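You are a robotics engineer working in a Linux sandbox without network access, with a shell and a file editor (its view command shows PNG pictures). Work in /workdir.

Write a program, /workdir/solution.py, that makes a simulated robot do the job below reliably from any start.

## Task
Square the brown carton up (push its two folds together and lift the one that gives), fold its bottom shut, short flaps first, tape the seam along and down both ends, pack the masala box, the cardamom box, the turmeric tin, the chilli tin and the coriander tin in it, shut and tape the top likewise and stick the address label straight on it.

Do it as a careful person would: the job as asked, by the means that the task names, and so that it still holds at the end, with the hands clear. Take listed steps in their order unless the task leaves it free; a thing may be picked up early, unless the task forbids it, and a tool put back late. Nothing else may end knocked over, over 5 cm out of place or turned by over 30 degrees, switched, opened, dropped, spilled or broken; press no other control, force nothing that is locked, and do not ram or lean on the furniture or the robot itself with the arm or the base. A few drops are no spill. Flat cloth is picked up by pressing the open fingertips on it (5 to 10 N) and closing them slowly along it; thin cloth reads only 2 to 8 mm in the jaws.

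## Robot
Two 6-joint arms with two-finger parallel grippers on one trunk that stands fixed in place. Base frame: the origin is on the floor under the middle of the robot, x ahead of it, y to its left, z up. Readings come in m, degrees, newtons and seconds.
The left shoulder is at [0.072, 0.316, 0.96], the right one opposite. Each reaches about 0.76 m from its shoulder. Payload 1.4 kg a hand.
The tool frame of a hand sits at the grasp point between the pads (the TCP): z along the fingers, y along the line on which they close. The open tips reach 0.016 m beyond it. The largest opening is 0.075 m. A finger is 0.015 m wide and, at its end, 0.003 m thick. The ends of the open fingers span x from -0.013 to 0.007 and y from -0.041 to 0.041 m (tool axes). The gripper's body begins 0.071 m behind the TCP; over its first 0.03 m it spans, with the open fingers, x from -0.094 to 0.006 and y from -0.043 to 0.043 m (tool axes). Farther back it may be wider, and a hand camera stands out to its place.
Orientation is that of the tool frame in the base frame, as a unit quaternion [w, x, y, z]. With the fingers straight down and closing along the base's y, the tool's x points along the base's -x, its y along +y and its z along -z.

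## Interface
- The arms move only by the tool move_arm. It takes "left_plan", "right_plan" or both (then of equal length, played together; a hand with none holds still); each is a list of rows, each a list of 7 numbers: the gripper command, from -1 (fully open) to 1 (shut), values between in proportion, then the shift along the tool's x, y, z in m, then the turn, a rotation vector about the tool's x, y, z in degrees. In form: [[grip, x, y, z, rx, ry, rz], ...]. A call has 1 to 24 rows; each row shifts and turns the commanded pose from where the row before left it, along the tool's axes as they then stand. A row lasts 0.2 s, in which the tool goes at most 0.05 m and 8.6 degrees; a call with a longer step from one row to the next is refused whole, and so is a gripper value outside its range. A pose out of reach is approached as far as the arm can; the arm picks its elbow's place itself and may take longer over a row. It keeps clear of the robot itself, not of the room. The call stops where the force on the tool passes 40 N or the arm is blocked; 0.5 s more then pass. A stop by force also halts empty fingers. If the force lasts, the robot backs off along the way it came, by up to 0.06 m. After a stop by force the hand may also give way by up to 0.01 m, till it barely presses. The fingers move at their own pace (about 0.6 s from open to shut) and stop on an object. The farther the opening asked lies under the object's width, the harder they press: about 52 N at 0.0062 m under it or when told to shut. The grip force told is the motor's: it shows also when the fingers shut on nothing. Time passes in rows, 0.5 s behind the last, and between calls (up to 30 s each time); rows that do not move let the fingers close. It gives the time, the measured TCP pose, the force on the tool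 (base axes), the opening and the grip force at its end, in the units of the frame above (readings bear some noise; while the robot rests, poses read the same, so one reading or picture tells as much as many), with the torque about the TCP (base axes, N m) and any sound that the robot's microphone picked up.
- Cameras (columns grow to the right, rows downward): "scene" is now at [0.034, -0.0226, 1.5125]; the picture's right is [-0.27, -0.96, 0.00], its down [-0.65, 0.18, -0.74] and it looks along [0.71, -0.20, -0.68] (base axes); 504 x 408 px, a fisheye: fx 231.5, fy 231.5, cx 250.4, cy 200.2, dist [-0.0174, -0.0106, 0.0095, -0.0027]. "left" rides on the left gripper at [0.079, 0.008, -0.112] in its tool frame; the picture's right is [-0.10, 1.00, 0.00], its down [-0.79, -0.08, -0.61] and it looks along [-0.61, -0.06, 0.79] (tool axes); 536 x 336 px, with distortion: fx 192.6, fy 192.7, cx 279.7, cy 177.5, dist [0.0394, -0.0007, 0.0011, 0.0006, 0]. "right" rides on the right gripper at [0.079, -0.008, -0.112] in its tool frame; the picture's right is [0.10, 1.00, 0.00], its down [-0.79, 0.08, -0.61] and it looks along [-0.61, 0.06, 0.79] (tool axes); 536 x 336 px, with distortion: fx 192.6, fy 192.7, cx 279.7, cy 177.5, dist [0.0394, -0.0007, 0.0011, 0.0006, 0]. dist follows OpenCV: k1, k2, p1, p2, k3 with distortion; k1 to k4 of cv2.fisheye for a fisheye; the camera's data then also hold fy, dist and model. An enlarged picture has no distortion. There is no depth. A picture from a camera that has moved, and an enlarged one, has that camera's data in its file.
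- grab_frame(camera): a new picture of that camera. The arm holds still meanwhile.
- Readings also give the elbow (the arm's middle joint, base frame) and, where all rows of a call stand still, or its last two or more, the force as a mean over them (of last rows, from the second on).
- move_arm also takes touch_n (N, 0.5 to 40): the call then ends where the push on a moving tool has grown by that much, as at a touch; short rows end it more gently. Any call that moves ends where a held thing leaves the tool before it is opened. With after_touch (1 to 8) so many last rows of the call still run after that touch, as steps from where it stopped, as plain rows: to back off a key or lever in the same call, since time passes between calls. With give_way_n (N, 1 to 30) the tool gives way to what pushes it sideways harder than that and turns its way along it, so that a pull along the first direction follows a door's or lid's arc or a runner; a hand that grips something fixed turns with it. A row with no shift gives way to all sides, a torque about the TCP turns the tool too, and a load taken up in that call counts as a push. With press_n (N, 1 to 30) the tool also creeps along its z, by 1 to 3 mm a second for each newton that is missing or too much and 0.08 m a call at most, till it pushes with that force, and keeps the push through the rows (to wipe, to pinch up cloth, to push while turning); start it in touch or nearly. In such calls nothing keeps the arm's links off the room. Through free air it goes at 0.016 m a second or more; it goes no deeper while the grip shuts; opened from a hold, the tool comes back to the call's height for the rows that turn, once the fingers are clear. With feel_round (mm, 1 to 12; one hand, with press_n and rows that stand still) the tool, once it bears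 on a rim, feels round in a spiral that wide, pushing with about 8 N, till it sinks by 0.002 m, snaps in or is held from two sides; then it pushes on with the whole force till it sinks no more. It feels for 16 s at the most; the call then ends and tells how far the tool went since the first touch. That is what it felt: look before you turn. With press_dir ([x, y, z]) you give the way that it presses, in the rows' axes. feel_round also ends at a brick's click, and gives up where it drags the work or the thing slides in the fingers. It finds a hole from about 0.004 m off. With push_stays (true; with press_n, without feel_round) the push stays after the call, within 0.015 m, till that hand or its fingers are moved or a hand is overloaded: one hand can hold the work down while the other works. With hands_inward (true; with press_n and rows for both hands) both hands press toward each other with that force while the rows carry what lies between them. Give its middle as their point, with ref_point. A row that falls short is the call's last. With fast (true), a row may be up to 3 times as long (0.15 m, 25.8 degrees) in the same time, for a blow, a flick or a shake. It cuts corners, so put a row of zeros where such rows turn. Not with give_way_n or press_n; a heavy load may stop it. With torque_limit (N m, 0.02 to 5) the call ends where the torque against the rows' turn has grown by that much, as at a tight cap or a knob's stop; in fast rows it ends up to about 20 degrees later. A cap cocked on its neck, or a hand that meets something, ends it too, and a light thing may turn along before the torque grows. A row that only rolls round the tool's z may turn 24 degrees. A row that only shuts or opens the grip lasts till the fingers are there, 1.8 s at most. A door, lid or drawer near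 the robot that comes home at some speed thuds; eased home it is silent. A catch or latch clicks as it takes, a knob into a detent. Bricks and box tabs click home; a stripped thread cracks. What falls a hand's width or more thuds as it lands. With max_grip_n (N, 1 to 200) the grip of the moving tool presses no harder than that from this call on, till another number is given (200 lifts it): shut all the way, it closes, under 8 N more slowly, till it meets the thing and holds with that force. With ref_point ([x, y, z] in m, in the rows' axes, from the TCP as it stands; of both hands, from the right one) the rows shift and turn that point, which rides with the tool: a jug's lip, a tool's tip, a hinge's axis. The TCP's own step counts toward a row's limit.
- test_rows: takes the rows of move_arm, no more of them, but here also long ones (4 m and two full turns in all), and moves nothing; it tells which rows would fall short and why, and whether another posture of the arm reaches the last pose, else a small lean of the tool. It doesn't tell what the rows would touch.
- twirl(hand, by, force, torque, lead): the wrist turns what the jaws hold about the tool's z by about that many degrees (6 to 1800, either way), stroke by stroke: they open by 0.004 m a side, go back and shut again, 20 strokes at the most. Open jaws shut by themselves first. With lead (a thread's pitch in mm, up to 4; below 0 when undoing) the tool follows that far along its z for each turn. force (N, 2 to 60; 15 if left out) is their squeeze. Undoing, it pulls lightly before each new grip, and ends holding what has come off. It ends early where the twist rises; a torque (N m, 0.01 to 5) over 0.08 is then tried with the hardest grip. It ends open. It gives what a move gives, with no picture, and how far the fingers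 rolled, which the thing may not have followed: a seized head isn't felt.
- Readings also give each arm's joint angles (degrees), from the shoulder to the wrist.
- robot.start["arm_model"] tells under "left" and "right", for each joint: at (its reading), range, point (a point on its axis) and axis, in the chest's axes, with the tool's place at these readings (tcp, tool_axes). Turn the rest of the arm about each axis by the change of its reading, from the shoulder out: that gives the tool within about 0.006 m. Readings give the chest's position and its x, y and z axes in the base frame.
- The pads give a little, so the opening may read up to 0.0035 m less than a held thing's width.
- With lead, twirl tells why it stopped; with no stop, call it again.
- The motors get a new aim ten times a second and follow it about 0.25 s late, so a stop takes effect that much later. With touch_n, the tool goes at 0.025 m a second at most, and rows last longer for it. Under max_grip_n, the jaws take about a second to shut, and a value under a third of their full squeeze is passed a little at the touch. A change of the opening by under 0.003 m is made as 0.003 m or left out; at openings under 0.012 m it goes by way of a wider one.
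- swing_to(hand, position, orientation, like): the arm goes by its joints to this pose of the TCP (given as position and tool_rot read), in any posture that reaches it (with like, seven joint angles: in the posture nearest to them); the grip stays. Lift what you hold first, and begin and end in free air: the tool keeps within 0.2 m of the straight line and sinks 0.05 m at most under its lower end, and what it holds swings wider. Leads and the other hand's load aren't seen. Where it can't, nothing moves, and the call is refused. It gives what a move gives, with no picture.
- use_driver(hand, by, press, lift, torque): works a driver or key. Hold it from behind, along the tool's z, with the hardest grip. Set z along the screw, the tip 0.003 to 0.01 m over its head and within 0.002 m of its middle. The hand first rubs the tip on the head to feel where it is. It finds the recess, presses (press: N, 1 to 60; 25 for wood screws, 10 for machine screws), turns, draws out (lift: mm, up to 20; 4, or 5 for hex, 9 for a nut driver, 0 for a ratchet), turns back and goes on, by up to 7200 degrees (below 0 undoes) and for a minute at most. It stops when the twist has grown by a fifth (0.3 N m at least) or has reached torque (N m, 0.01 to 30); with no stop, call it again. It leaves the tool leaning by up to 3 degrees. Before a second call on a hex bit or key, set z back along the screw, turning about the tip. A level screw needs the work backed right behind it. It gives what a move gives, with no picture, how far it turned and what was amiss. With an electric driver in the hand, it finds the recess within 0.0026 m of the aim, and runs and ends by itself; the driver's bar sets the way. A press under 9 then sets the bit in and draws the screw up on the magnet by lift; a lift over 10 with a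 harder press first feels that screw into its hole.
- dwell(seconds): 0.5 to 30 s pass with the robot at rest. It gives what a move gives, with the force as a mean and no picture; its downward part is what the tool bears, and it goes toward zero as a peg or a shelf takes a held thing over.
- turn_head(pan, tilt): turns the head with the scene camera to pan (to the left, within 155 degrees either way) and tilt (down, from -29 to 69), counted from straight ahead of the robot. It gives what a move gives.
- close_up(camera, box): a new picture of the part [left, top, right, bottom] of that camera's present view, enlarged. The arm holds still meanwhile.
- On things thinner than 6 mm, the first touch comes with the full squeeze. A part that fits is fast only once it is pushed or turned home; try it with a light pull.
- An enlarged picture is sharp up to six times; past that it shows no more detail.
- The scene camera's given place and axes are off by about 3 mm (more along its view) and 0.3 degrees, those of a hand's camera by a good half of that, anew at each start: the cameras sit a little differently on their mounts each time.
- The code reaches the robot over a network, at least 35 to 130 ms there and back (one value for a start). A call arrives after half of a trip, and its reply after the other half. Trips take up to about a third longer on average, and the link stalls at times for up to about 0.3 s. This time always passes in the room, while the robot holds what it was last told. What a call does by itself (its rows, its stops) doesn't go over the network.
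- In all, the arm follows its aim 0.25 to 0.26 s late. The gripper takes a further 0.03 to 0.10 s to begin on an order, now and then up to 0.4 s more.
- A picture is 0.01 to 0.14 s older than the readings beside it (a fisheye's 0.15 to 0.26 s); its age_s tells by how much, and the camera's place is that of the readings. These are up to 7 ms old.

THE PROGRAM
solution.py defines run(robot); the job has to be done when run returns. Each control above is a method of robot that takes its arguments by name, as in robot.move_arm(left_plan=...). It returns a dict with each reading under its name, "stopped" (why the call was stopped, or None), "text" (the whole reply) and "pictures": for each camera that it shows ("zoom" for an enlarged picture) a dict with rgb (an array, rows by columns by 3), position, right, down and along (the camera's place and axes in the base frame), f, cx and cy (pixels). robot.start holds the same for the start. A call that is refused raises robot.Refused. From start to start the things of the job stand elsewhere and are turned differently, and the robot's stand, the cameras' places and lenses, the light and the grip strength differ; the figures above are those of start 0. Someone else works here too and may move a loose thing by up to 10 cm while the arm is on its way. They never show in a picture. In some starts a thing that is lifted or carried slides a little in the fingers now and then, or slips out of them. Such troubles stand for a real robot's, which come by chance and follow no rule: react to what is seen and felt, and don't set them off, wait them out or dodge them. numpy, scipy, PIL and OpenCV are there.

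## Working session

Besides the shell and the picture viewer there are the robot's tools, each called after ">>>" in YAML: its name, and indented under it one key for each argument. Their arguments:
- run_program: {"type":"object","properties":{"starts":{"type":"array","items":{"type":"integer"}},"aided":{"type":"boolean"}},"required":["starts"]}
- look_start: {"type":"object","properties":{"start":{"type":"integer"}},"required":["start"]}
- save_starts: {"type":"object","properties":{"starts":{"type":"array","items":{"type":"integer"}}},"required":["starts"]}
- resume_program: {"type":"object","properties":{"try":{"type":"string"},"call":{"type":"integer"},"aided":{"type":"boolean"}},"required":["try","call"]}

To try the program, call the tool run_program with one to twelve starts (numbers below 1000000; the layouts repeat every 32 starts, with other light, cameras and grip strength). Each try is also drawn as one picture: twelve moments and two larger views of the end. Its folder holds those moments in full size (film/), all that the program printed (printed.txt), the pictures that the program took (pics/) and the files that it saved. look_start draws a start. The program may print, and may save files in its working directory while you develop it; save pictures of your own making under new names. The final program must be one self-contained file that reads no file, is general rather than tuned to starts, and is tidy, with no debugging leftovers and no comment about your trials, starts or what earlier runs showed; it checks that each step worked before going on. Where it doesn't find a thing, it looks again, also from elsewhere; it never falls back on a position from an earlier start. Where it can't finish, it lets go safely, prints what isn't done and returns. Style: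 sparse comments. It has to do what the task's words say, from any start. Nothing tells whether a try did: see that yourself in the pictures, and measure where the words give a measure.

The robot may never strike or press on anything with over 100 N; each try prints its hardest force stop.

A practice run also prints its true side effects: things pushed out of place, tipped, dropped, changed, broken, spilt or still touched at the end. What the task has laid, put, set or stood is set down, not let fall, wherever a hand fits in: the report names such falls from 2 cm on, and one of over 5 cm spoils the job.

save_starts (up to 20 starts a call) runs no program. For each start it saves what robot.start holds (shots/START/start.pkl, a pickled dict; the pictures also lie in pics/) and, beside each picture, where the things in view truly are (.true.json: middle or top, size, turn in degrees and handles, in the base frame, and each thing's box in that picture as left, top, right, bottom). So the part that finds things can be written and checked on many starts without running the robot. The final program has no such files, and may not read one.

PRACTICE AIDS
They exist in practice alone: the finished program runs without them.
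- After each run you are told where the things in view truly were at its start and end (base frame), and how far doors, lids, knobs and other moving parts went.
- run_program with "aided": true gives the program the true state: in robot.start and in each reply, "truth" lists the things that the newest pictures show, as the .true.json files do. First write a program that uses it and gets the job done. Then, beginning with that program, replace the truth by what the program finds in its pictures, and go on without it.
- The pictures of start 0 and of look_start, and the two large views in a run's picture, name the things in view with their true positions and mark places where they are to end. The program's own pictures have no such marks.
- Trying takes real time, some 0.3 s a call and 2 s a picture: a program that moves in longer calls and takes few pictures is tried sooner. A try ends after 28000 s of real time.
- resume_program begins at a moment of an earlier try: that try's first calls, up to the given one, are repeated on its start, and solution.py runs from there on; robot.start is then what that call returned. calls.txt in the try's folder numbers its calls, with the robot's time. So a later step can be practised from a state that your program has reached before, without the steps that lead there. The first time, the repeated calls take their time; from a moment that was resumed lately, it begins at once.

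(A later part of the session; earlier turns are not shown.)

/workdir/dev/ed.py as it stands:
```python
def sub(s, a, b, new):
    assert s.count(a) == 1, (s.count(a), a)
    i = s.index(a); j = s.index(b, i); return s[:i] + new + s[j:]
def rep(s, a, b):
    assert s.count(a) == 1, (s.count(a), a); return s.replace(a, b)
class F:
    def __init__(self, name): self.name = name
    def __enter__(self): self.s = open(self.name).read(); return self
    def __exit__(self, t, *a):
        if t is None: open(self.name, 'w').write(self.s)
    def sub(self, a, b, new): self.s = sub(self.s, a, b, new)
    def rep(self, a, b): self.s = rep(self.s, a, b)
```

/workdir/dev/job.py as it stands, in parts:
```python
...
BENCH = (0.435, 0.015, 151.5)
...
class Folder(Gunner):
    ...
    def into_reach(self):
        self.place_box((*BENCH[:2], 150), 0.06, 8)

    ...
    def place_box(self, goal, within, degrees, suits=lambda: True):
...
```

```bash
cd /workdir/dev; sed -n 1111,1460p job.py; cat e1.py dbg.py mk.sh
```

```text
        R, box = self.R, self.box
        self.shift = vec(0, -0.16, TABLE + OVER - box.c[2])
        self.travel({R: self.gun_pose(-0.06, 0.04, 0)})
        self.check_grip()
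        self.roll((-0.06, 0.025, 0))
        self.move({R: [self.gun_pose(-0.06, -0.035, 0)]}, step=0.004, touch_n=7, strict=False)
        high = np.clip(TABLE + OVER - self.on_gun(ROLLER)[2] - 0.002, -0.02, 0.02)
        print('touch', mm([high]), gunerr(self))  #D
        self.roll((-0.06, 0.04, 0))
        read, strip = self.on_gun(ROLLER), self.on_gun(STRIP)
        pic = self.look(read + 0.04 * Z, 60).ignore(self.whole, self.drawings)
        pic.free *= pic.mask([read + CORNERS * 0.085]) > pic.mask(box_shape((*box.c[:2], box.yaw, 0, *self.flaps), box.c[2]))
        tape = 2 * np.clip(pic.card(), 0, 1) - 1
        off = pic.fit(tape, lambda x: [strip + x], [(a, b, high) for a in (-0.015, 0, 0.015) for b in (-0.015, 0, 0.015)], (0.004, 0.004, 0), 3)
        print('sight', mm(box.local(box.c + off)), round(pic.share(tape, [strip + off]), 2), gunerr(self))  #D
        if pic.share(tape, [strip + off]) < 0.2 or np.linalg.norm(off) > 0.045:
            raise Upset('the roller is not to be seen')
        self.shift = -box.local(box.c + off)

    def check_grip(self):
        if self.gun_slid():
            raise Upset('the tape gun has slid in the fingers')

    def pin(self, at, R, gap, force, above):
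        L, p = self.L, at - 0.014 * R[:, 2]
        self.travel({L: (p + above * Z, R, opening(gap))})
        self.settle(L)
        push = 0.3 * force
        for _ in range(4):
            self.move({L: [L.loaded(p, R, (-push * Z, p))]}, step=0.01, rest=2)
            if L.force[2] > force - 3:
                break
            push += min(0.8 * (force - L.force[2]), 8)
        st(self, 'pin', L)  #D

    def unpin(self, aside):
        self.go(self.L, self.L.p + 0.055 * Z + aside, self.L.R, step=0.015)

    def is_shut(self):
        self.see_box(self.box.c[2], (90, 90, 90, 90))
        raised = flaps_raised(self.picture, (*self.box.c[:2], self.box.yaw), self.box.c[2])
        print('raised', np.round(raised, 2))  #D
        return max(raised) < 0.3

    def hold_shut(self):
        """The open left hand presses both long flaps down."""
        for aside in (0, -0.009, 0.009):
            self.pin(self.box.at(0.06, aside, 0.006), tool(-Z - 0.6 * self.box.t, self.box.t), 0.075, 24, 0.08)
            shut = self.is_shut()
            if not self.box_at(BENCH, 0.04, 13):
                raise Upset('the carton has slid away')
            if shut:
                return
            self.unpin(0.03 * Z)
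        raise Upset('the long flaps cannot be held down')

    def start_tape(self):
        """Rolls up the far end and over its edge. The tape rips off its roll if it has taken."""
        self.travel({self.R: self.gun_pose(-0.15, 0.02, 0)})
        self.check_grip()
        for aside in (0, 0.011, -0.022):
            self.shift[1] += aside
            self.roll((-0.15, 0.02, 0), (-0.15, -0.028, 0), step=0.015)
            self.hover(-0.15, TAIL, 0)
            self.heard = []
            self.roll((-WALL, TAIL, 0, 9, -1))
            wall = self.roll((-WALL, -0.028, 0, 9, -1))[0]
            self.roll((-WALL, -0.014, 0, 9, -2), (-WALL, -0.008, 0, 1, -1))
            self.roll((-WALL, 0.022, 5, 0, -1))
            if 'rip' in self.heard:
                self.shift[0] += np.clip(wall + WALL - 0.011, -0.01, 0.02)
                self.heard = []
                return self.land_roller()
        raise Upset('the tape does not take')

    def land_roller(self):
        """Sets the roller on the top right at its edge: the tape tears if the roller skips much of it."""
        self.hover(-0.11, 0.024, 12)
        for s in (-0.101, -0.09, -0.079):
            self.roll((s, 0.022, 12))
            if (high := self.roll((s, OVER, 12, 1, 7))[2] - OVER) > -0.007:
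                self.shift[2] += high
                return
            self.roll((-WALL, 0.024, 12))
        raise Upset('the roller does not find the top')

    def press_on(self, s, lean):
        at = self.roll((s, OVER, lean, 1, 7))
        if at[0] < s - 0.04 or abs(at[1]) > 0.025:
            raise Upset('the roller has left the seam')
        return at

    def end_tape(self):
        """Rolls on till the roller drops over the near edge, then down that end, and tips the gun back till its blade cuts."""
        self.shift[2] += self.press_on(0.065, 54)[2] - OVER
        top = self.press_on(0.08, 54)[2]
        for s in np.arange(0.089, 0.16, 0.009):
            if (at := self.press_on(s, 54))[2] < top - 0.0045:
                break
        self.shift[0] += 0.7 * (at[0] - WALL)
        h = -0.016
        at = self.roll((WALL, h, 54, -7, 1))
        whole = 'snap' not in self.heard
        for _ in range(4):
            if at[2] > TAIL + 0.007:
                h += max(TAIL + 0.003 - at[2], -0.016)
                at = self.roll((WALL, h, 54, -7, 1))
        self.heard = []
        for lean in range(54, 13, -5):
            self.roll((WALL, h, lean, -1.5))
            if 'snap' in self.heard:
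                break
        self.tape_ran = whole and 'snap' in self.heard
        self.roll((0.145, TAIL, lean), (0.145, 0.05, 10), step=0.015)

    def spares_left_arm(self):
        """At the end of the seam the gun's handle comes close to the left shoulder."""
        return self.box.at(0.36)[1] < 0.205

    def lay_tape(self):
        self.tape_ran = False
        self.place_box(TAPING, 0.03, 6, self.spares_left_arm)
        self.bring_gun(self.park)
        self.take_gun(TAPE_GRIP)
        self.sight_roller()
        self.hold_shut()
        box = self.box
        self.start_tape()
        self.press_on(-0.05, 15)
        self.unpin(0.02 * box.t)
        self.pin(box.at(0, 0.06, 0.004), tool(-Z - 1.4 * box.n - 0.55 * box.t, -Z), 0.04, 20, 0.03)
        self.press_on(0.02, 34)
        self.end_tape()
        self.unpin(0.03 * box.n)
        self.rest(self.L)
        self.lay_gun(self.park)

    def taped(self):
        shut = self.is_shut()
        box, pic = self.box, self.picture
        richer = tape_along(pic, (*box.c[:2], box.yaw), box.c[2])
        tail, *sides = [pic.share(pic.sat - pic.hue / 60, [box.at(LENGTH / 2, w, -0.034) + CORNERS * (0, 0.016, 0.012) @ yawed(-box.yaw)]) for w in (0, -0.052, 0.052)]
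        print('taped', np.round(richer, 2), round(tail - np.mean(sides), 2))  #D
        return shut and self.tape_ran and min(richer) > max(0.08, 0.45 * np.median(richer)) and tail - np.mean(sides) > 0.06

    def tape_seam(self):
        self.until(self.taped, 'the seam is not taped', self.lay_tape, tries=4)


PACKET_SLOTS = ((-0.057, -0.033, 22), (-0.057, 0.033, 22))
TIN_SLOTS = ((0.074, -0.033, 3), (0.074, 0.033, 3), (0.019, 0, 15))


class Packer(Taper):
    def free_slot(self, name):
        """Place along and across the carton, and pitch of the hand, with room for the thing and the fingers."""
        size = GOODS[name][0]
        slots = np.array([(s + a, w + b, pitch, 0.01 * k + np.hypot(a, b)) for k, (s, w, pitch) in enumerate(TIN_SLOTS if size is TIN else PACKET_SLOTS)
                          for a in np.arange(-0.006, 0.031, 0.003) * -np.sign(s - 0.03) for b in np.arange(-0.036, 0.037, 0.003)])
        slots = slots[(np.abs(slots[:, 0]) < 0.105 - size[0] / 2) & (np.abs(slots[:, 1]) < 0.0365)]
        outline = np.vstack([(RING if size is TIN else CORNERS) * size, [(-0.008, k * (size[1] / 2 + 0.004), 0) for k in (-1, 0, 1)]])
        points = self.box.c + (slots[:, None, :2] + outline[:, :2]) @ np.array([self.box.t, self.box.n])
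        points[..., 2] = TABLE + 0.018
        room = np.min([np.ones(len(slots))] + [outside(points, *k).min(1) for blocks in self.inside.values() for k in blocks], axis=0)
        k = np.argmin(slots[:, 3] + 12 * np.maximum(0.004 - room, 0))
        print('slot', name, mm(slots[k, :2]), mm([room[k]]))  #D
        return (*slots[k, :2], int(slots[k, 2]))

    def sight_held(self, name, hang):
        """Where the held thing truly is against the hand's reading, along and across the carton."""
        L, box = self.L, self.box
        seen = find_held(self.look(L.p, 50), name, vec(*L.p[:2], box.yaw), L.p[2] - hang)
        if seen is None:
            raise Upset(f'the {name} is not to be seen in the hand')
        s, w, _ = np.clip(box.local(seen) - box.local(L.p), -0.02, 0.02)
        self.across.append(w)
        print('held', mm((s, w)), thing(self, name) and mm(box.local(np.array(thing(self, name)['centre'])) - box.local(L.p)))  #D
        return s, np.median(self.across)

    def pack_one(self, name):
        L, box = self.L, self.box
        s, w, pitch = self.free_slot(name)
        self.see_goods(name)
        pitches = sorted(range(0, pitch + 11, 4), key=lambda a: abs(a - pitch))
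        if (way := self.grasp(name, pitches)) is None:
            self.set_aside(name, [BENCH_ZONE])
            if (way := self.grasp(name, pitches)) is None:
                raise Failed(f'the {name} cannot be taken upright')
        self.pick(name, way)
        R = rot(box.t, -250 * w) @ yawed(box.yaw + 180) @ rot(Y, -pitch) @ down()
        hang = GRASP_Z - TABLE + 0.00025 * pitch
        spot = lifted(box.at(s, w), TABLE + 0.011 + hang)
        inward = lifted(box.c - spot, 0) * 0.25
        over = spot + inward + 0.165 * Z
        self.travel({L: (over, L.leant(over, R, 8))})
        self.go(L, spot + inward + 0.11 * Z, R, step=0.02)
        self.settle(L)
        along, across = self.sight_held(name, hang)
        spot, R = spot - along * box.t - across * box.n, rot(box.t, 220 * across) @ R
        self.move({L: [(spot + inward + 0.055 * Z, R), (spot + 0.045 * Z,)]}, step=0.015)
        self.put(spot, L.gap + 0.012)
        intrue(self, name, s, w)  #D
        self.move({L: [(spot + 0.045 * Z,), (spot + inward + 0.11 * Z,), (over, L.leant(over, R, 8))]}, step=0.025)

    def packed(self, name):
        self.see_box(RIM, self.flaps)
        for other in {name, *self.inside}:
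            if (pose := find_packed(self.picture, other, (*self.box.c[:2], self.box.yaw), RIM)) is not None:
                self.inside[other] = goods_blocks(other, pose)
        return name in self.inside

    def pack(self):
        self.across, self.inside = [], {}
        for name in GOODS:
            self.until(partial(self.packed, name), f'the {name} is not in the carton', self.pack_one, name)
            del self.goods[name]
            self.blocks.pop(name, None)


ASIDE = -0.022


def pinch_pose(tip, yaw, pitch):
    """Jaws that close on a level sheet, with their ends at tip."""
    R = yawed(yaw) @ rot(Y, 90 - pitch) @ tool(X, Y)
    return tip - 0.016 * R[:, 2], R


class Job(Packer):
    def return_gun(self):
        self.bring_gun(self.gun_home)

    def turn_box(self):
        self.place_box((*BENCH[:2], 208), 0.03, 7)

    def pinch_label(self, middle, depth):
        """Closes the right fingers on the end that juts from the feeder; that bends it upward."""
        R = self.R
        aim, Q = pinch_pose(middle - (LABEL[0] / 2 - depth) * yawed(self.label[2]) @ X, self.label[2], 45)
        self.travel({R: (aim - 0.05 * Q[:, 2], Q, opening(0.045))})
        for back in (0.015, 0):
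            self.settle(R)
            seen = find_label_near(self.without_arms(self.glance(R), 0.001), self.label)
            print('label hover', seen is not None and mm((seen - middle) @ yawed(self.label[2])))  #D
            if seen is None or np.linalg.norm(seen - middle) > 0.028:
                raise Upset('the label has been moved')
            self.go(R, aim + seen - middle - back * Q[:, 2], step=0.01)
        self.settle(R)
        self.go(R, grip=opening(0.014), max_grip_n=200, strict=False)
        self.go(R, R.cp + 0.01 * Z, grip=1, rest=3, strict=False)
        st(self, 'label', R)  #D
        return R.gap < 0.008

    def peel_label(self):
        """The label is too thin to show in the opening, so only a look tells whether it has come along."""
        R = self.R
        self.see_tools()
        middle = lifted(self.label, LABEL_Z)
        if not (self.pinch_label(middle, 0.013) or self.pinch_label(middle, 0.007)):
            raise Upset('the fingers close on the feeder')
        clear = R.p + yawed(self.label[2]) @ (-0.05, 0, 0.09)
        if self.go(R, clear, step=0.012, strict=False):
            self.go(R, clear, step=0.012)
        st(self, 'peeled', R)  #D
        R.load = np.array([[x, 0, z, 0.015] for x in (-0.025, 0.025) for z in (0.03, 0.06, 0.1)])
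        self.travel({R: self.label_hold(-0.02, 0.11)})
        st(self, 'carried', R)  #D
        if find_label(self.look(middle), lambda p: np.linalg.norm(p - middle) < 0.05) is not None:
            R.let_go()
            raise Upset('the label has stayed on its feeder')

    def take_label(self):
        self.persist(self.peel_label, review=lambda: len(self.R.load))

    def label_hold(self, ahead, h):
        return pinch_pose(self.box.at(-ahead, ASIDE, h), self.box.yaw - 180, 58)

    def aim_label(self):
        """Steers the hanging label over its place, by sight."""
        R, box = self.R, self.box
        p, Q = self.label_hold(-0.02, 0.11)
        self.travel({R: (p, Q)})
        self.settle(R)
        edge = p + 0.005 * Q[:, 2]
        for _ in range(4):
            pic = self.look(box.at(0, ASIDE, 0.05), 45)
            pic.free[:] = 1
            seen = find_held_label(pic, edge, box.yaw - 180)
            tr(self, 'address label')  #D
            if seen is None:
                raise Upset('the label is not in the hand')
            off, turned = lifted(seen - edge, 0), seen[2] - box.yaw + 180
            if np.linalg.norm(off) < 0.004 and abs(turned) < 1.5:
                return
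            R.trim, R.twist = R.trim - off, yawed(-turned) @ R.twist
            self.go(R, rest=1)

    def dab(self, at, force, gap=0.0):
        """The left fingertips press on the top."""
        Q = tool(-Z - 0.6 * self.box.n, self.box.n)
        return (*fingertip(self.L, at, Q, -force * Z)[:2], opening(gap))

    def press_label(self, s, w):
        over = self.dab(self.box.at(s, w, 0.045), 0, 0.03)
        self.travel({self.L: over})
        self.settle(self.L)
        self.move({self.L: [self.dab(self.box.at(s, w, 0.002), 8, 0.03)]}, step=0.008, rest=1)
        st(self, 'dab', self.L)  #D
        return over

    def lay_label(self):
        """The free end lands first and the left hand presses it on; then the right hand lets go."""
        L, R, box = self.L, self.R, self.box
        self.aim_label()
        for way in ((-0.02, 0.075), (-0.021, 0.062), (-0.03, 0.048), (-0.039, 0.035), (-0.044, 0.024)):
            self.move({R: [self.label_hold(*way)]}, step=0.008, rest=1)
        over = self.press_label(-0.028, ASIDE)
        R.let_go()
        self.go(R, R.cp + 0.006 * Z, grip=opening(0.015))
        self.go(R, R.cp + 0.04 * box.t, step=0.006)
        self.go(R, R.cp + 0.03 * box.t + 0.05 * Z)
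        self.rest(R)
        self.move({L: [over]}, step=0.015)

    def see_label(self):
        self.persist(self.rest)
        self.see_box(RIM, (90, 90, 90, 90))
        pose, fits = find_stuck_label(self.picture, vec(*self.box.at(0, ASIDE)[:2], self.box.yaw), RIM + 0.003)
        s, w, _ = self.box.local(pose)
        print('label', mm((s, w)), round(wrap(pose[2] - self.box.yaw, 180), 1), round(fits, 2)), tr(self, 'address label', 'brown carton')  #D
        if fits < 0.6:
            raise Failed('the label is not on the carton')
        return s, w, wrap(pose[2] - self.box.yaw, 180)

    def stick_label(self):
        self.persist(self.lay_label, review=lambda: not len(self.R.load))
        s, w, _ = self.see_label()
        self.persist(lambda: [self.move({self.L: [self.press_label(s + d, w)]}, step=0.015) for d in (0.038, 0, -0.038)])
        if abs(self.see_label()[2]) > 8:
            raise Failed('the label is askew')

    def give_up(self):
        for last in (self.back_off, *(partial(self.set_down_here, a) for a in (self.L, self.R) if len(a.load)), self.rest):
            with suppress(Failed, Upset, self.robot.Refused):
                last()
ALL = ['survey', 'square', 'park_gun', 'stand_tube', 'crease_flaps', 'shut_short', 'shut_bottom', 'tape_seam', 'turn_over', 'spread_flaps', 'pack', 'shut_top', 'tape_seam2', 'return_gun', 'turn_box', 'take_label', 'stick_label']
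def run(robot):
    stages(Job(robot), ALL, LAST)

# ---- development helpers ----
from PIL import Image
import pickle, time, glob, copy, sys
np.set_printoptions(precision=4, suppress=True, linewidth=200)
NPIC = [0]
def shot(b, v, reply=None):
    NPIC[0] += 1
    f = sys._getframe(2); names = []
    while f and len(names) < 1:
        if f.f_code.co_name not in ('search', 'find', '<lambda>', 'look', 'glance'): names.append(f.f_code.co_name)
        f = f.f_back
    name = 'p%03d_%s' % (NPIC[0], names[0])
    Image.fromarray(v.rgb).save(name + '.png')
    if reply and reply.get('truth'): b.last['truth'] = reply['truth']
    d = {k: getattr(v, k) for k in ('o', 'R', 'K', 'fisheye', 'dist', 'blue')}
    d.update(truth=reply and reply.get('truth'), q=(b.L.q, b.R.q), gap=(b.L.gap, b.R.gap), free=np.packbits(v.free > 0))
    pickle.dump(d, open(name + '.pkl', 'wb'))
PEEK = ()
def st(b, tag, *arms):
    if tag in PEEK: b.look((arms or (b.R,))[0].p - 0.05 * Z, 85)
    for a in arms or (b.L, b.R):
        print('  ', tag, a.name[0], 't%.0f' % b.last['t'], mm(a.p), 'e', mm(a.p - a.cp), 'F', mm(a.force / 1000), 'gap %.1f' % (1000 * a.gap))
def tr(b, *keys):
    out = []
    for t in b.last.get('truth') or []:
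        n = t['name'].replace('brown carton ', '')
        if 'now' in t and 'now' in keys and not (abs(t['now']) < 2.5 or 'wall' in n and abs(t['now'] - 90) < 3.5): out.append('%s=%.0f' % (''.join(w[0] for w in n.split()), t['now']))
        elif t['name'] in keys: out.append('%s %s/%.0f/%s' % (n, mm(t.get('centre', t.get('top'))), t.get('yaw'), t.get('tilt')))
    if out: print('   T:', ' '.join(sorted(out)))
def thing(b, name):
    for t in b.last.get('truth') or []:
        if t['name'] == name: return t
def err(b, name, pose):
    t = thing(b, name if name not in ('flat', 'tube', 'box') else 'brown carton'); more = ''
    if not t: return print('seen', name, np.round(pose, 3)) if 'gun' not in name else None
    c, yaw = np.array(t['centre']), t['yaw']
    if name in ('flat', 'tube'):
        yaw += 90; c = c - 0.075 * yawed(yaw) @ Y
        w = thing(b, 'brown carton left wall') or thing(b, 'brown carton right wall'); more = w and w['now']
    if name == 'address label': yaw += 90
    if name == 'box':
        d = min((s * 0.0765 * yawed(yaw - pose[3]) @ Y for s in (1, -1)), key=lambda d: np.linalg.norm((c + d)[:2] - pose[:2])); c = c + d; more = t['tilt']
    e = (1000 * (pose[:2] - c[:2])).round()
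    if name not in ('box', 'tube', 'flat'):
        if np.abs(e).max() < 5.5 and ('tin' in name or abs(wrap(pose[2] - yaw, 180)) < 6): return
    print('seen', name, mm(pose[:2]), mm(pose[2:] / 1000), 'err', mm(e / 1000), round(wrap(pose[2] - yaw, 180), 1), more)
def truebox(b):
    t = thing(b, 'brown carton')
    if not t: return b.box
    c = np.array(t['centre']); k = min((t['yaw'], t['yaw'] + 180), key=lambda a: abs(wrap(a - b.box.yaw)))
    n = yawed(k - 90) @ X
    c = min((c + s * 0.0765 * n for s in (1, -1)), key=lambda p: np.linalg.norm((p - b.box.c)[:2]))
    return Box(*c[:2], k, b.box.c[2])
def gunerr(b):
    g = thing(b, 'red tape gun')
    if not g: return ''
    c, h = np.array(g['centre']), np.array(g['handles'][0])
    ec, eh = c - b.on_gun(vec(0, 0, 0.029)), h - b.on_gun(vec(-0.0927, -0.0178, 0.029))
    e = ec + 1.5 * (ec - eh)
    return 'err ' + mm(b.box.local(b.box.c + e)) + ' true ' + mm(truebox(b).local(b.on_gun(ROLLER) + e))
def mm(v): return ','.join('%d' % round(1000 * x) for x in v)
def intrue(b, name, s, w):
    t = thing(b, name)
    if t: print('   inside', name, mm(truebox(b).local(np.array(t['centre'])) - (s, w, -0.077)), round(wrap(t['yaw'] - b.box.yaw, 180)), t.get('tilt'))
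_take = Body.take
_KNOWN = ('stopped', 'text', 'truth', 'pictures', 'chest', 'head pan', '_position', '_tool_rot', '_contact_force', '_mean force', '_wrist_torque', '_finger_gap', '_gripper_force', '_joint angles', '_elbow', 'joints allow', 'stops so far')
def _logtake(self, r):
    for k in r:
        if k != 't' and not any(s in k for s in _KNOWN) and not (k == 'heard' and set(r[k].split(', ')) == {'rip'}): print('   [t=%s] %s: %s' % (r.get('t'), k, r[k]))
    if r.get('stopped'): print('   [t=%s] STOP %s' % (r.get('t'), r['stopped'].split(';')[0].split('(the read')[0]))
    return _take(self, r)
Body.take = _logtake
_route = Body.route
def _logroute(self, arm, goal, gap, **k):
    way = _route(self, arm, goal, gap, **k)
    Q = np.vstack([np.linspace(a, b, 2 + int(np.abs(b - a).max() / 0.07)) for a, b in zip(way, way[1:])])
    r = self.room(arm, Q, gap)
    if r.min() < min(r[0], r[-1], 0.015) - 0.006 or r[-1] < -0.004: print('   TIGHT route', arm.name, r[[0, r.argmin(), -1]].round(3), sys._getframe(2).f_code.co_name)
    return way
Body.route = _logroute
class Counted:
    def __init__(self, robot): self.__dict__.update(real=robot, n=0)
    def __getattr__(self, k):
        v = getattr(self.real, k)
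        if k in ('start', 'Refused'): return v
        def call(*a, **kw):
            self.n += 1
            return v(*a, **kw)
        return call
def _key(b): return np.r_[b.last['t'] * 0.002, b.L.p, b.R.p]
def mark(b, name):
    b.go(b.R)
    d = {k: v for k, v in b.__dict__.items() if k not in ('robot', 'L', 'R', 'last', 'whole', 'box', 'picture')}
    d['whole'] = {k: getattr(b.whole, k) for k in ('o', 'R', 'K', 'fisheye', 'dist', 'blue', 'rgb')}
    if getattr(b, 'box', None): d['box'] = (*b.box.c[:2], b.box.yaw, b.box.c[2])
    arms = [{k: getattr(x, k) for k in ('cp', 'cR', 'sent', 'trim', 'twist', 'grip', 'load')} for x in (b.L, b.R)]
    pickle.dump((_key(b), name, d, arms, b.robot.n), open('mark_%03d_%s.pkl' % (b.robot.n, name), 'wb'))
    print('== %s @%d t=%.0f cpu=%.0f' % (name, b.robot.n, b.last['t'], time.process_time()))
def resume(b):
    b.robot = Counted(b.robot)
    if b.last['t'] < 0.5: return None
    best = min(((np.abs(m[0] - _key(b)).sum(), i, m) for i, m in enumerate(pickle.load(open(f, 'rb')) for f in sorted(glob.glob('/workdir/runs/*/mark_*.pkl'))[::-1][:500])), key=lambda k: (round(k[0], 3), k[1]))
    _, name, d, arms, b.robot.n = best[2]
    w = Picture.__new__(Picture); w.__dict__.update(d['whole']); d['whole'] = w
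    if 'box' in d: d['box'] = Box(*d['box'])
    d['blocks']['trunk'] = b.blocks['trunk']
    x, low, high = d['card']; d['blocks']['card'] = [(vec(x, (low + high) / 2, TABLE) + rot(Y, 20) @ (0.06, 0, 0.15), rot(Y, 20), vec(0.12, high - low, 0.3))]
    if 'box' in d and d['box'].c[2] < 0.87: d['box'].c[2] = RIM
    b.__dict__.update(d)
    for x, s in zip((b.L, b.R), arms): x.__dict__.update(s)
    print('resumed after', name, round(best[0], 4))
    if name in ('crease_flaps', 'shut_short', 'spread_flaps'):
        b.see_box(b.box.c[2], tuple(b.flaps)); b.true_tube(tuple(b.flaps))
    return name
import builtins
LOG = open('log.txt', 'w')
def print(*a, **k):
    builtins.print(*a, file=LOG, flush=True)
def stages(b, names, last=None):
    done = resume(b)
    for name in names[names.index(done) + 1 if done else 0:]:
        try: getattr(b, name.rstrip('0123456789'))()
        except (Failed, Upset) as e:
            builtins.print('FAILED', name, e); print('FAILED', name, e); b.look(vec(0.42, 0, 0.8), 110); tr(b, 'now', 'brown carton'); return
        mark(b, name)
        if name == last: return
#!/bin/bash
cd /workdir/dev; cat base.py see.py job.py dbg.py "$@" > /workdir/solution.py; python3 -m py_compile /workdir/solution.py; python3 -m pyflakes /workdir/solution.py 2>/dev/null
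```

```bash
cd /workdir/dev; python3 - <<'EOF'
from ed import *
with F('job.py') as f:
    f.rep("self.place_box((*BENCH[:2], 150), 0.06, 8)", "self.place_box((*BENCH[:2], 148), 0.06, 8)")
EOF
./upto stick_label; wc /workdir/solution.py; cat /workdir/sm; cat /workdir/lg1
```

```text
  2374  15467 118723 /workdir/solution.py
#!/bin/bash
# usage: sm RUN : troubles of each try
for d in /workdir/runs/$1_*; do echo "## ${d##*/}"; grep "UPSET\|AGAIN\|TIGHT\|^==\|STOP\|FAILED\|POSTURE [uo][pn][s ]\|thud\|^fetch\|out of reach" $d/log.txt | grep -v "as much as was asked\|^ *\[t=[0-9.]*\] STOP.*held thing left" | sed 's/ t=[0-9]* cpu.*//; s/^== /=/; s/ @/@/; s/stopped in row//; s/the force on the tool passed its limit/force/; s/approached as far as the arm can//; s/(the readings.*//; s/; the commanded.*//; s/  */ /g' | cut -c1-125 | tr '\n' ';' | sed 's/=survey[^;]*;//'; echo; done
#!/bin/bash
# usage: lg1 RUN START [from pattern] [lines]
sed -n "/${3:-.}/,\$p" /workdir/runs/$1_start$2/log.txt | sed 's/array//g; s/np.float64//g; s/brown carton /bc /g; s/=-0/=0/g; s/  */ /g; s/(the readings.*//' | cut -c1-170 | head -${4:-60}
```

>>> run_program:
  starts: [104,105,106,109]
  aided: true

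```text
start 104: the program ran to its end; ended at 1523 s after 679 calls; force stops 0; side effects: none; picture: runs/108_start104/film.png
truly, at the start (base frame, m): brown carton middle [0.387, 0.043, 0.742], turned -80.0 degrees; masala box middle [0.401, 0.398, 0.758], turned -156.0 degrees; brown carton inside top [0.343, 0.035, 0.818], turned -80.0 degrees; cardamom box middle [0.584, 0.302, 0.758], turned 114.0 degrees; turmeric tin middle [0.489, 0.234, 0.76], turned -144.0 degrees; chilli tin middle [0.385, 0.303, 0.76], turned -52.0 degrees; coriander tin middle [0.598, 0.011, 0.76], turned -5.0 degrees; address label middle [0.361, -0.486, 0.815], turned -98.0 degrees; brown carton back bottom flap middle [0.325, -0.12, 0.751], turned to 0.0 degrees (shut 90.0, open 0.0); brown carton back wall middle [0.413, -0.105, 0.751], turned to 178.0 degrees (shut 90.0, open 0.0); brown carton front bottom flap middle [0.299, 0.027, 0.742], turned to 0.0 degrees (shut 90.0, open 0.0); brown carton left bottom flap middle [0.297, 0.063, 0.748], turned to 0.0 degrees (shut 90.0, open 0.0); brown carton left wall middle [0.381, 0.077, 0.748], turned to 2.0 degrees (shut 90.0, open 0.0); brown carton back top flap middle [0.5, -0.089, 0.751], turned to 0.0 degrees (shut 90.0, open 0.0); brown carton front top flap middle [0.474, 0.058, 0.742], turned to 0.0 degrees (shut 90.0, open 0.0); brown carton left top flap middle [0.464, 0.092, 0.748], turned to 0.0 degrees (shut 90.0, open 0.0)
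truly, at the end (base frame, m): brown carton middle [0.48, 0.009, 0.792], turned -49.0 degrees; masala box middle [0.436, -0.099, 0.765], turned 134.0 degrees; cardamom box middle [0.49, -0.057, 0.765], turned -49.0 degrees; turmeric tin middle [0.342, -0.005, 0.768], turned 179.0 degrees; coriander tin middle [0.403, -0.019, 0.767], turned -28.0 degrees; address label middle [0.361, -0.486, 0.815], turned -98.0 degrees; label feeder middle [0.386, -0.49, 0.777], turned -98.0 degrees
truly, parts that move: brown carton back bottom flap turns from 90 (shut) to 0 (open) degrees: 0 at the start, -16.9 to 90.4 on the way, 90 at the end; brown carton back wall turns from 90 (shut) to 0 (open) degrees: 178 at the start, 45 to 178 on the way, 92.4 at the end; brown carton front bottom flap turns from 90 (shut) to 0 (open) degrees: 0 at the start, -6.8 to 90.5 on the way, 90 at the end; brown carton left bottom flap turns from 90 (shut) to 0 (open) degrees: 0 at the start, 0 to 172 on the way, 89.7 at the end; brown carton left wall turns from 90 (shut) to 0 (open) degrees: 2 at the start, 2 to 135 on the way, 87.6 at the end; brown carton back top flap turns from 90 (shut) to 0 (open) degrees: 0 at the start, -51.9 to 2.3 on the way, -22.2 at the end; brown carton front top flap turns from 90 (shut) to 0 (open) degrees: 0 at the start, -24.9 to 11.8 on the way, 3.8 at the end; brown carton left top flap turns from 90 (shut) to 0 (open) degrees: 0 at the start, -52.9 to 109 on the way, 84.6 at the end
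FAILED shut_top a long flap has not gone home

start 105: the program ran to its end; ended at 886 s after 300 calls; force stops 0; side effects: none; picture: runs/108_start105/film.png
truly, at the start (base frame, m): brown carton middle [0.349, 0.067, 0.742], turned -60.0 degrees; masala box middle [0.557, 0.134, 0.758], turned -92.0 degrees; brown carton inside top [0.31, 0.045, 0.818], turned -60.0 degrees; cardamom box middle [0.511, 0.26, 0.758], turned 78.0 degrees; turmeric tin middle [0.226, 0.338, 0.76], turned 32.0 degrees; chilli tin middle [0.391, 0.3, 0.76], turned 45.0 degrees; coriander tin middle [0.252, 0.466, 0.76], turned -110.0 degrees; address label middle [0.325, -0.476, 0.815], turned -81.0 degrees; label feeder middle [0.351, -0.472, 0.777], turned -81.0 degrees; red tape gun middle [0.388, -0.281, 0.769], turned 2.0 degrees; brown carton left top flap middle [0.405, 0.14, 0.748], turned to 0.0 degrees (shut 90.0, open 0.0); brown carton left wall middle [0.332, 0.098, 0.748], turned to 2.0 degrees (shut 90.0, open 0.0); brown carton front top flap middle [0.426, 0.111, 0.742], turned to 0.0 degrees (shut 90.0, open 0.0); brown carton left bottom flap middle [0.258, 0.056, 0.748], turned to 0.0 degrees (shut 90.0, open 0.0); brown carton front bottom flap middle [0.272, 0.023, 0.742], turned to 0.0 degrees (shut 90.0, open 0.0); brown carton right bottom flap middle [0.366, -0.136, 0.744], turned to -0.0 degrees (shut 90.0, open 0.0)
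truly, at the end (base frame, m): brown carton middle [0.493, 0.081, 0.866], turned 154.0 degrees; masala box middle [0.458, 0.53, 0.758], turned -151.0 degrees; brown carton inside top [0.46, 0.012, 0.911], turned 154.0 degrees; cardamom box middle [0.506, 0.434, 0.758], turned 17.0 degrees; turmeric tin middle [0.226, 0.338, 0.76], turned 32.0 degrees; chilli tin middle [0.385, 0.418, 0.76], turned 65.0 degrees; coriander tin middle [0.252, 0.466, 0.76], turned -110.0 degrees; address label middle [0.325, -0.476, 0.815], turned -81.0 degrees; label feeder middle [0.351, -0.472, 0.777], turned -81.0 degrees
truly, parts that move: brown carton left top flap turns from 90 (shut) to 0 (open) degrees: 0 at the start, 0 to 0 on the way, -0 at the end; brown carton left wall turns from 90 (shut) to 0 (open) degrees: 2 at the start, 2 to 107.3 on the way, 87.4 at the end; brown carton front top flap turns from 90 (shut) to 0 (open) degrees: 0 at the start, -5.1 to 1.9 on the way, -0.5 at the end; brown carton left bottom flap turns from 90 (shut) to 0 (open) degrees: 0 at the start, 0 to 172 on the way, 97.8 at the end; brown carton front bottom flap turns from 90 (shut) to 0 (open) degrees: 0 at the start, -4.5 to 90.5 on the way, 51.7 at the end; brown carton right bottom flap turns from 90 (shut) to 0 (open) degrees: -0 at the start, -1.7 to 172 on the way, 97.5 at the end; brown carton back bottom flap turns from 90 (shut) to 0 (open) degrees: 0 at the start, -23.3 to 90.5 on the way, 52.9 at the end; brown carton back wall turns from 90 (shut) to 0 (open) degrees: 178 at the start, 45 to 178 on the way, 92.6 at the end
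FAILED tape_seam the tape gun or the label is not to be seen

start 106: the program ran to its end; ended at 2189 s after 853 calls; force stops 0; side effects: none; picture: runs/108_start106/film.png
truly, at the start (base frame, m): brown carton middle [0.299, 0.005, 0.742], turned -86.0 degrees; masala box middle [0.45, 0.351, 0.758], turned 169.0 degrees; brown carton inside top [0.254, 0.002, 0.818], turned -86.0 degrees; cardamom box middle [0.447, 0.221, 0.758], turned -93.0 degrees; turmeric tin middle [0.349, 0.209, 0.76], turned 146.0 degrees; chilli tin middle [0.287, 0.407, 0.76], turned -92.0 degrees; coriander tin middle [0.589, 0.303, 0.76], turned 146.0 degrees; address label middle [0.345, -0.5, 0.815], turned -75.0 degrees; brown carton left wall middle [0.297, 0.04, 0.748], turned to 2.0 degrees (shut 90.0, open 0.0); brown carton front bottom flap middle [0.21, -0.001, 0.742], turned to 0.0 degrees (shut 90.0, open 0.0); brown carton left bottom flap middle [0.212, 0.034, 0.748], turned to 0.0 degrees (shut 90.0, open 0.0); brown carton back wall middle [0.309, -0.144, 0.751], turned to 178.0 degrees (shut 90.0, open 0.0); brown carton back bottom flap middle [0.221, -0.15, 0.751], turned to 0.0 degrees (shut 90.0, open 0.0); brown carton left top flap middle [0.381, 0.046, 0.748], turned to 0.0 degrees (shut 90.0, open 0.0); brown carton front top flap middle [0.388, 0.011, 0.742], turned to 0.0 degrees (shut 90.0, open 0.0); brown carton back top flap middle [0.398, -0.138, 0.751], turned to 0.0 degrees (shut 90.0, open 0.0)
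truly, at the end (base frame, m): brown carton middle [0.464, 0.095, 0.792], turned -21.0 degrees; cardamom box middle [0.498, 0.046, 0.765], turned -18.0 degrees; coriander tin middle [0.411, 0.031, 0.767], turned 126.0 degrees; address label middle [0.345, -0.5, 0.815], turned -75.0 degrees; label feeder middle [0.37, -0.494, 0.777], turned -75.0 degrees; red tape gun middle [0.379, -0.253, 0.769], turned -42.0 degrees
truly, parts that move: brown carton left wall turns from 90 (shut) to 0 (open) degrees: 2 at the start, 2 to 135 on the way, 87.4 at the end; brown carton front bottom flap turns from 90 (shut) to 0 (open) degrees: 0 at the start, -3 to 90.5 on the way, 90 at the end; brown carton left bottom flap turns from 90 (shut) to 0 (open) degrees: 0 at the start, -1 to 172 on the way, 89.7 at the end; brown carton back wall turns from 90 (shut) to 0 (open) degrees: 178 at the start, 45 to 178 on the way, 92.6 at the end; brown carton back bottom flap turns from 90 (shut) to 0 (open) degrees: 0 at the start, -28.4 to 90.5 on the way, 90 at the end; brown carton left top flap turns from 90 (shut) to 0 (open) degrees: 0 at the start, -52 to 118.9 on the way, 88.8 at the end; brown carton front top flap turns from 90 (shut) to 0 (open) degrees: 0 at the start, -52.4 to 90.3 on the way, 52.9 at the end; brown carton back top flap turns from 90 (shut) to 0 (open) degrees: 0 at the start, -50.4 to 90.3 on the way, 53 at the end
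FAILED tape_seam2 the seam is not taped

start 109: the program ran to its end; ended at 2076 s after 753 calls; force stops 0; side effects: none; picture: runs/108_start109/film.png
truly, at the start (base frame, m): brown carton middle [0.515, 0.125, 0.742], turned -90.0 degrees; masala box middle [0.437, 0.509, 0.758], turned 112.0 degrees; brown carton inside top [0.47, 0.125, 0.818], turned -90.0 degrees; cardamom box middle [0.701, 0.23, 0.758], turned 124.0 degrees; turmeric tin middle [0.415, 0.367, 0.76], turned -147.0 degrees; chilli tin middle [0.555, 0.395, 0.76], turned -81.0 degrees; coriander tin middle [0.689, 0.036, 0.76], turned -8.0 degrees; address label middle [0.505, -0.38, 0.815], turned -90.0 degrees; label feeder middle [0.531, -0.38, 0.777], turned -90.0 degrees; red tape gun middle [0.538, -0.231, 0.769], turned 2.0 degrees; brown carton right bottom flap middle [0.43, -0.06, 0.744], turned to -0.0 degrees (shut 90.0, open 0.0); brown carton back bottom flap middle [0.426, -0.025, 0.751], turned to 0.0 degrees (shut 90.0, open 0.0)
truly, at the end (base frame, m): brown carton middle [0.477, 0.017, 0.792], turned -52.0 degrees; masala box middle [0.424, -0.094, 0.765], turned -44.0 degrees; cardamom box middle [0.478, -0.051, 0.765], turned 129.0 degrees; turmeric tin middle [0.335, 0.005, 0.768], turned 145.0 degrees; coriander tin middle [0.407, -0.016, 0.766], turned -39.0 degrees; address label middle [0.505, -0.38, 0.815], turned -90.0 degrees
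truly, parts that move: brown carton right bottom flap turns from 90 (shut) to 0 (open) degrees: -0 at the start, -2 to 172 on the way, 89.8 at the end; brown carton back bottom flap turns from 90 (shut) to 0 (open) degrees: 0 at the start, -24 to 90.5 on the way, 90.1 at the end; brown carton left bottom flap turns from 90 (shut) to 0 (open) degrees: 0 at the start, 0 to 172 on the way, 89.8 at the end; brown carton left wall turns from 90 (shut) to 0 (open) degrees: 2 at the start, 2 to 106.6 on the way, 87.5 at the end; brown carton front bottom flap turns from 90 (shut) to 0 (open) degrees: 0 at the start, -6.8 to 90.5 on the way, 90.1 at the end; brown carton left top flap turns from 90 (shut) to 0 (open) degrees: 0 at the start, -63.4 to 111.9 on the way, 86 at the end; brown carton front top flap turns from 90 (shut) to 0 (open) degrees: 0 at the start, -26.7 to 13.3 on the way, 1.7 at the end; brown carton back wall turns from 90 (shut) to 0 (open) degrees: 178 at the start, 45 to 178 on the way, 92.5 at the end
FAILED shut_top a long flap has not gone home
```

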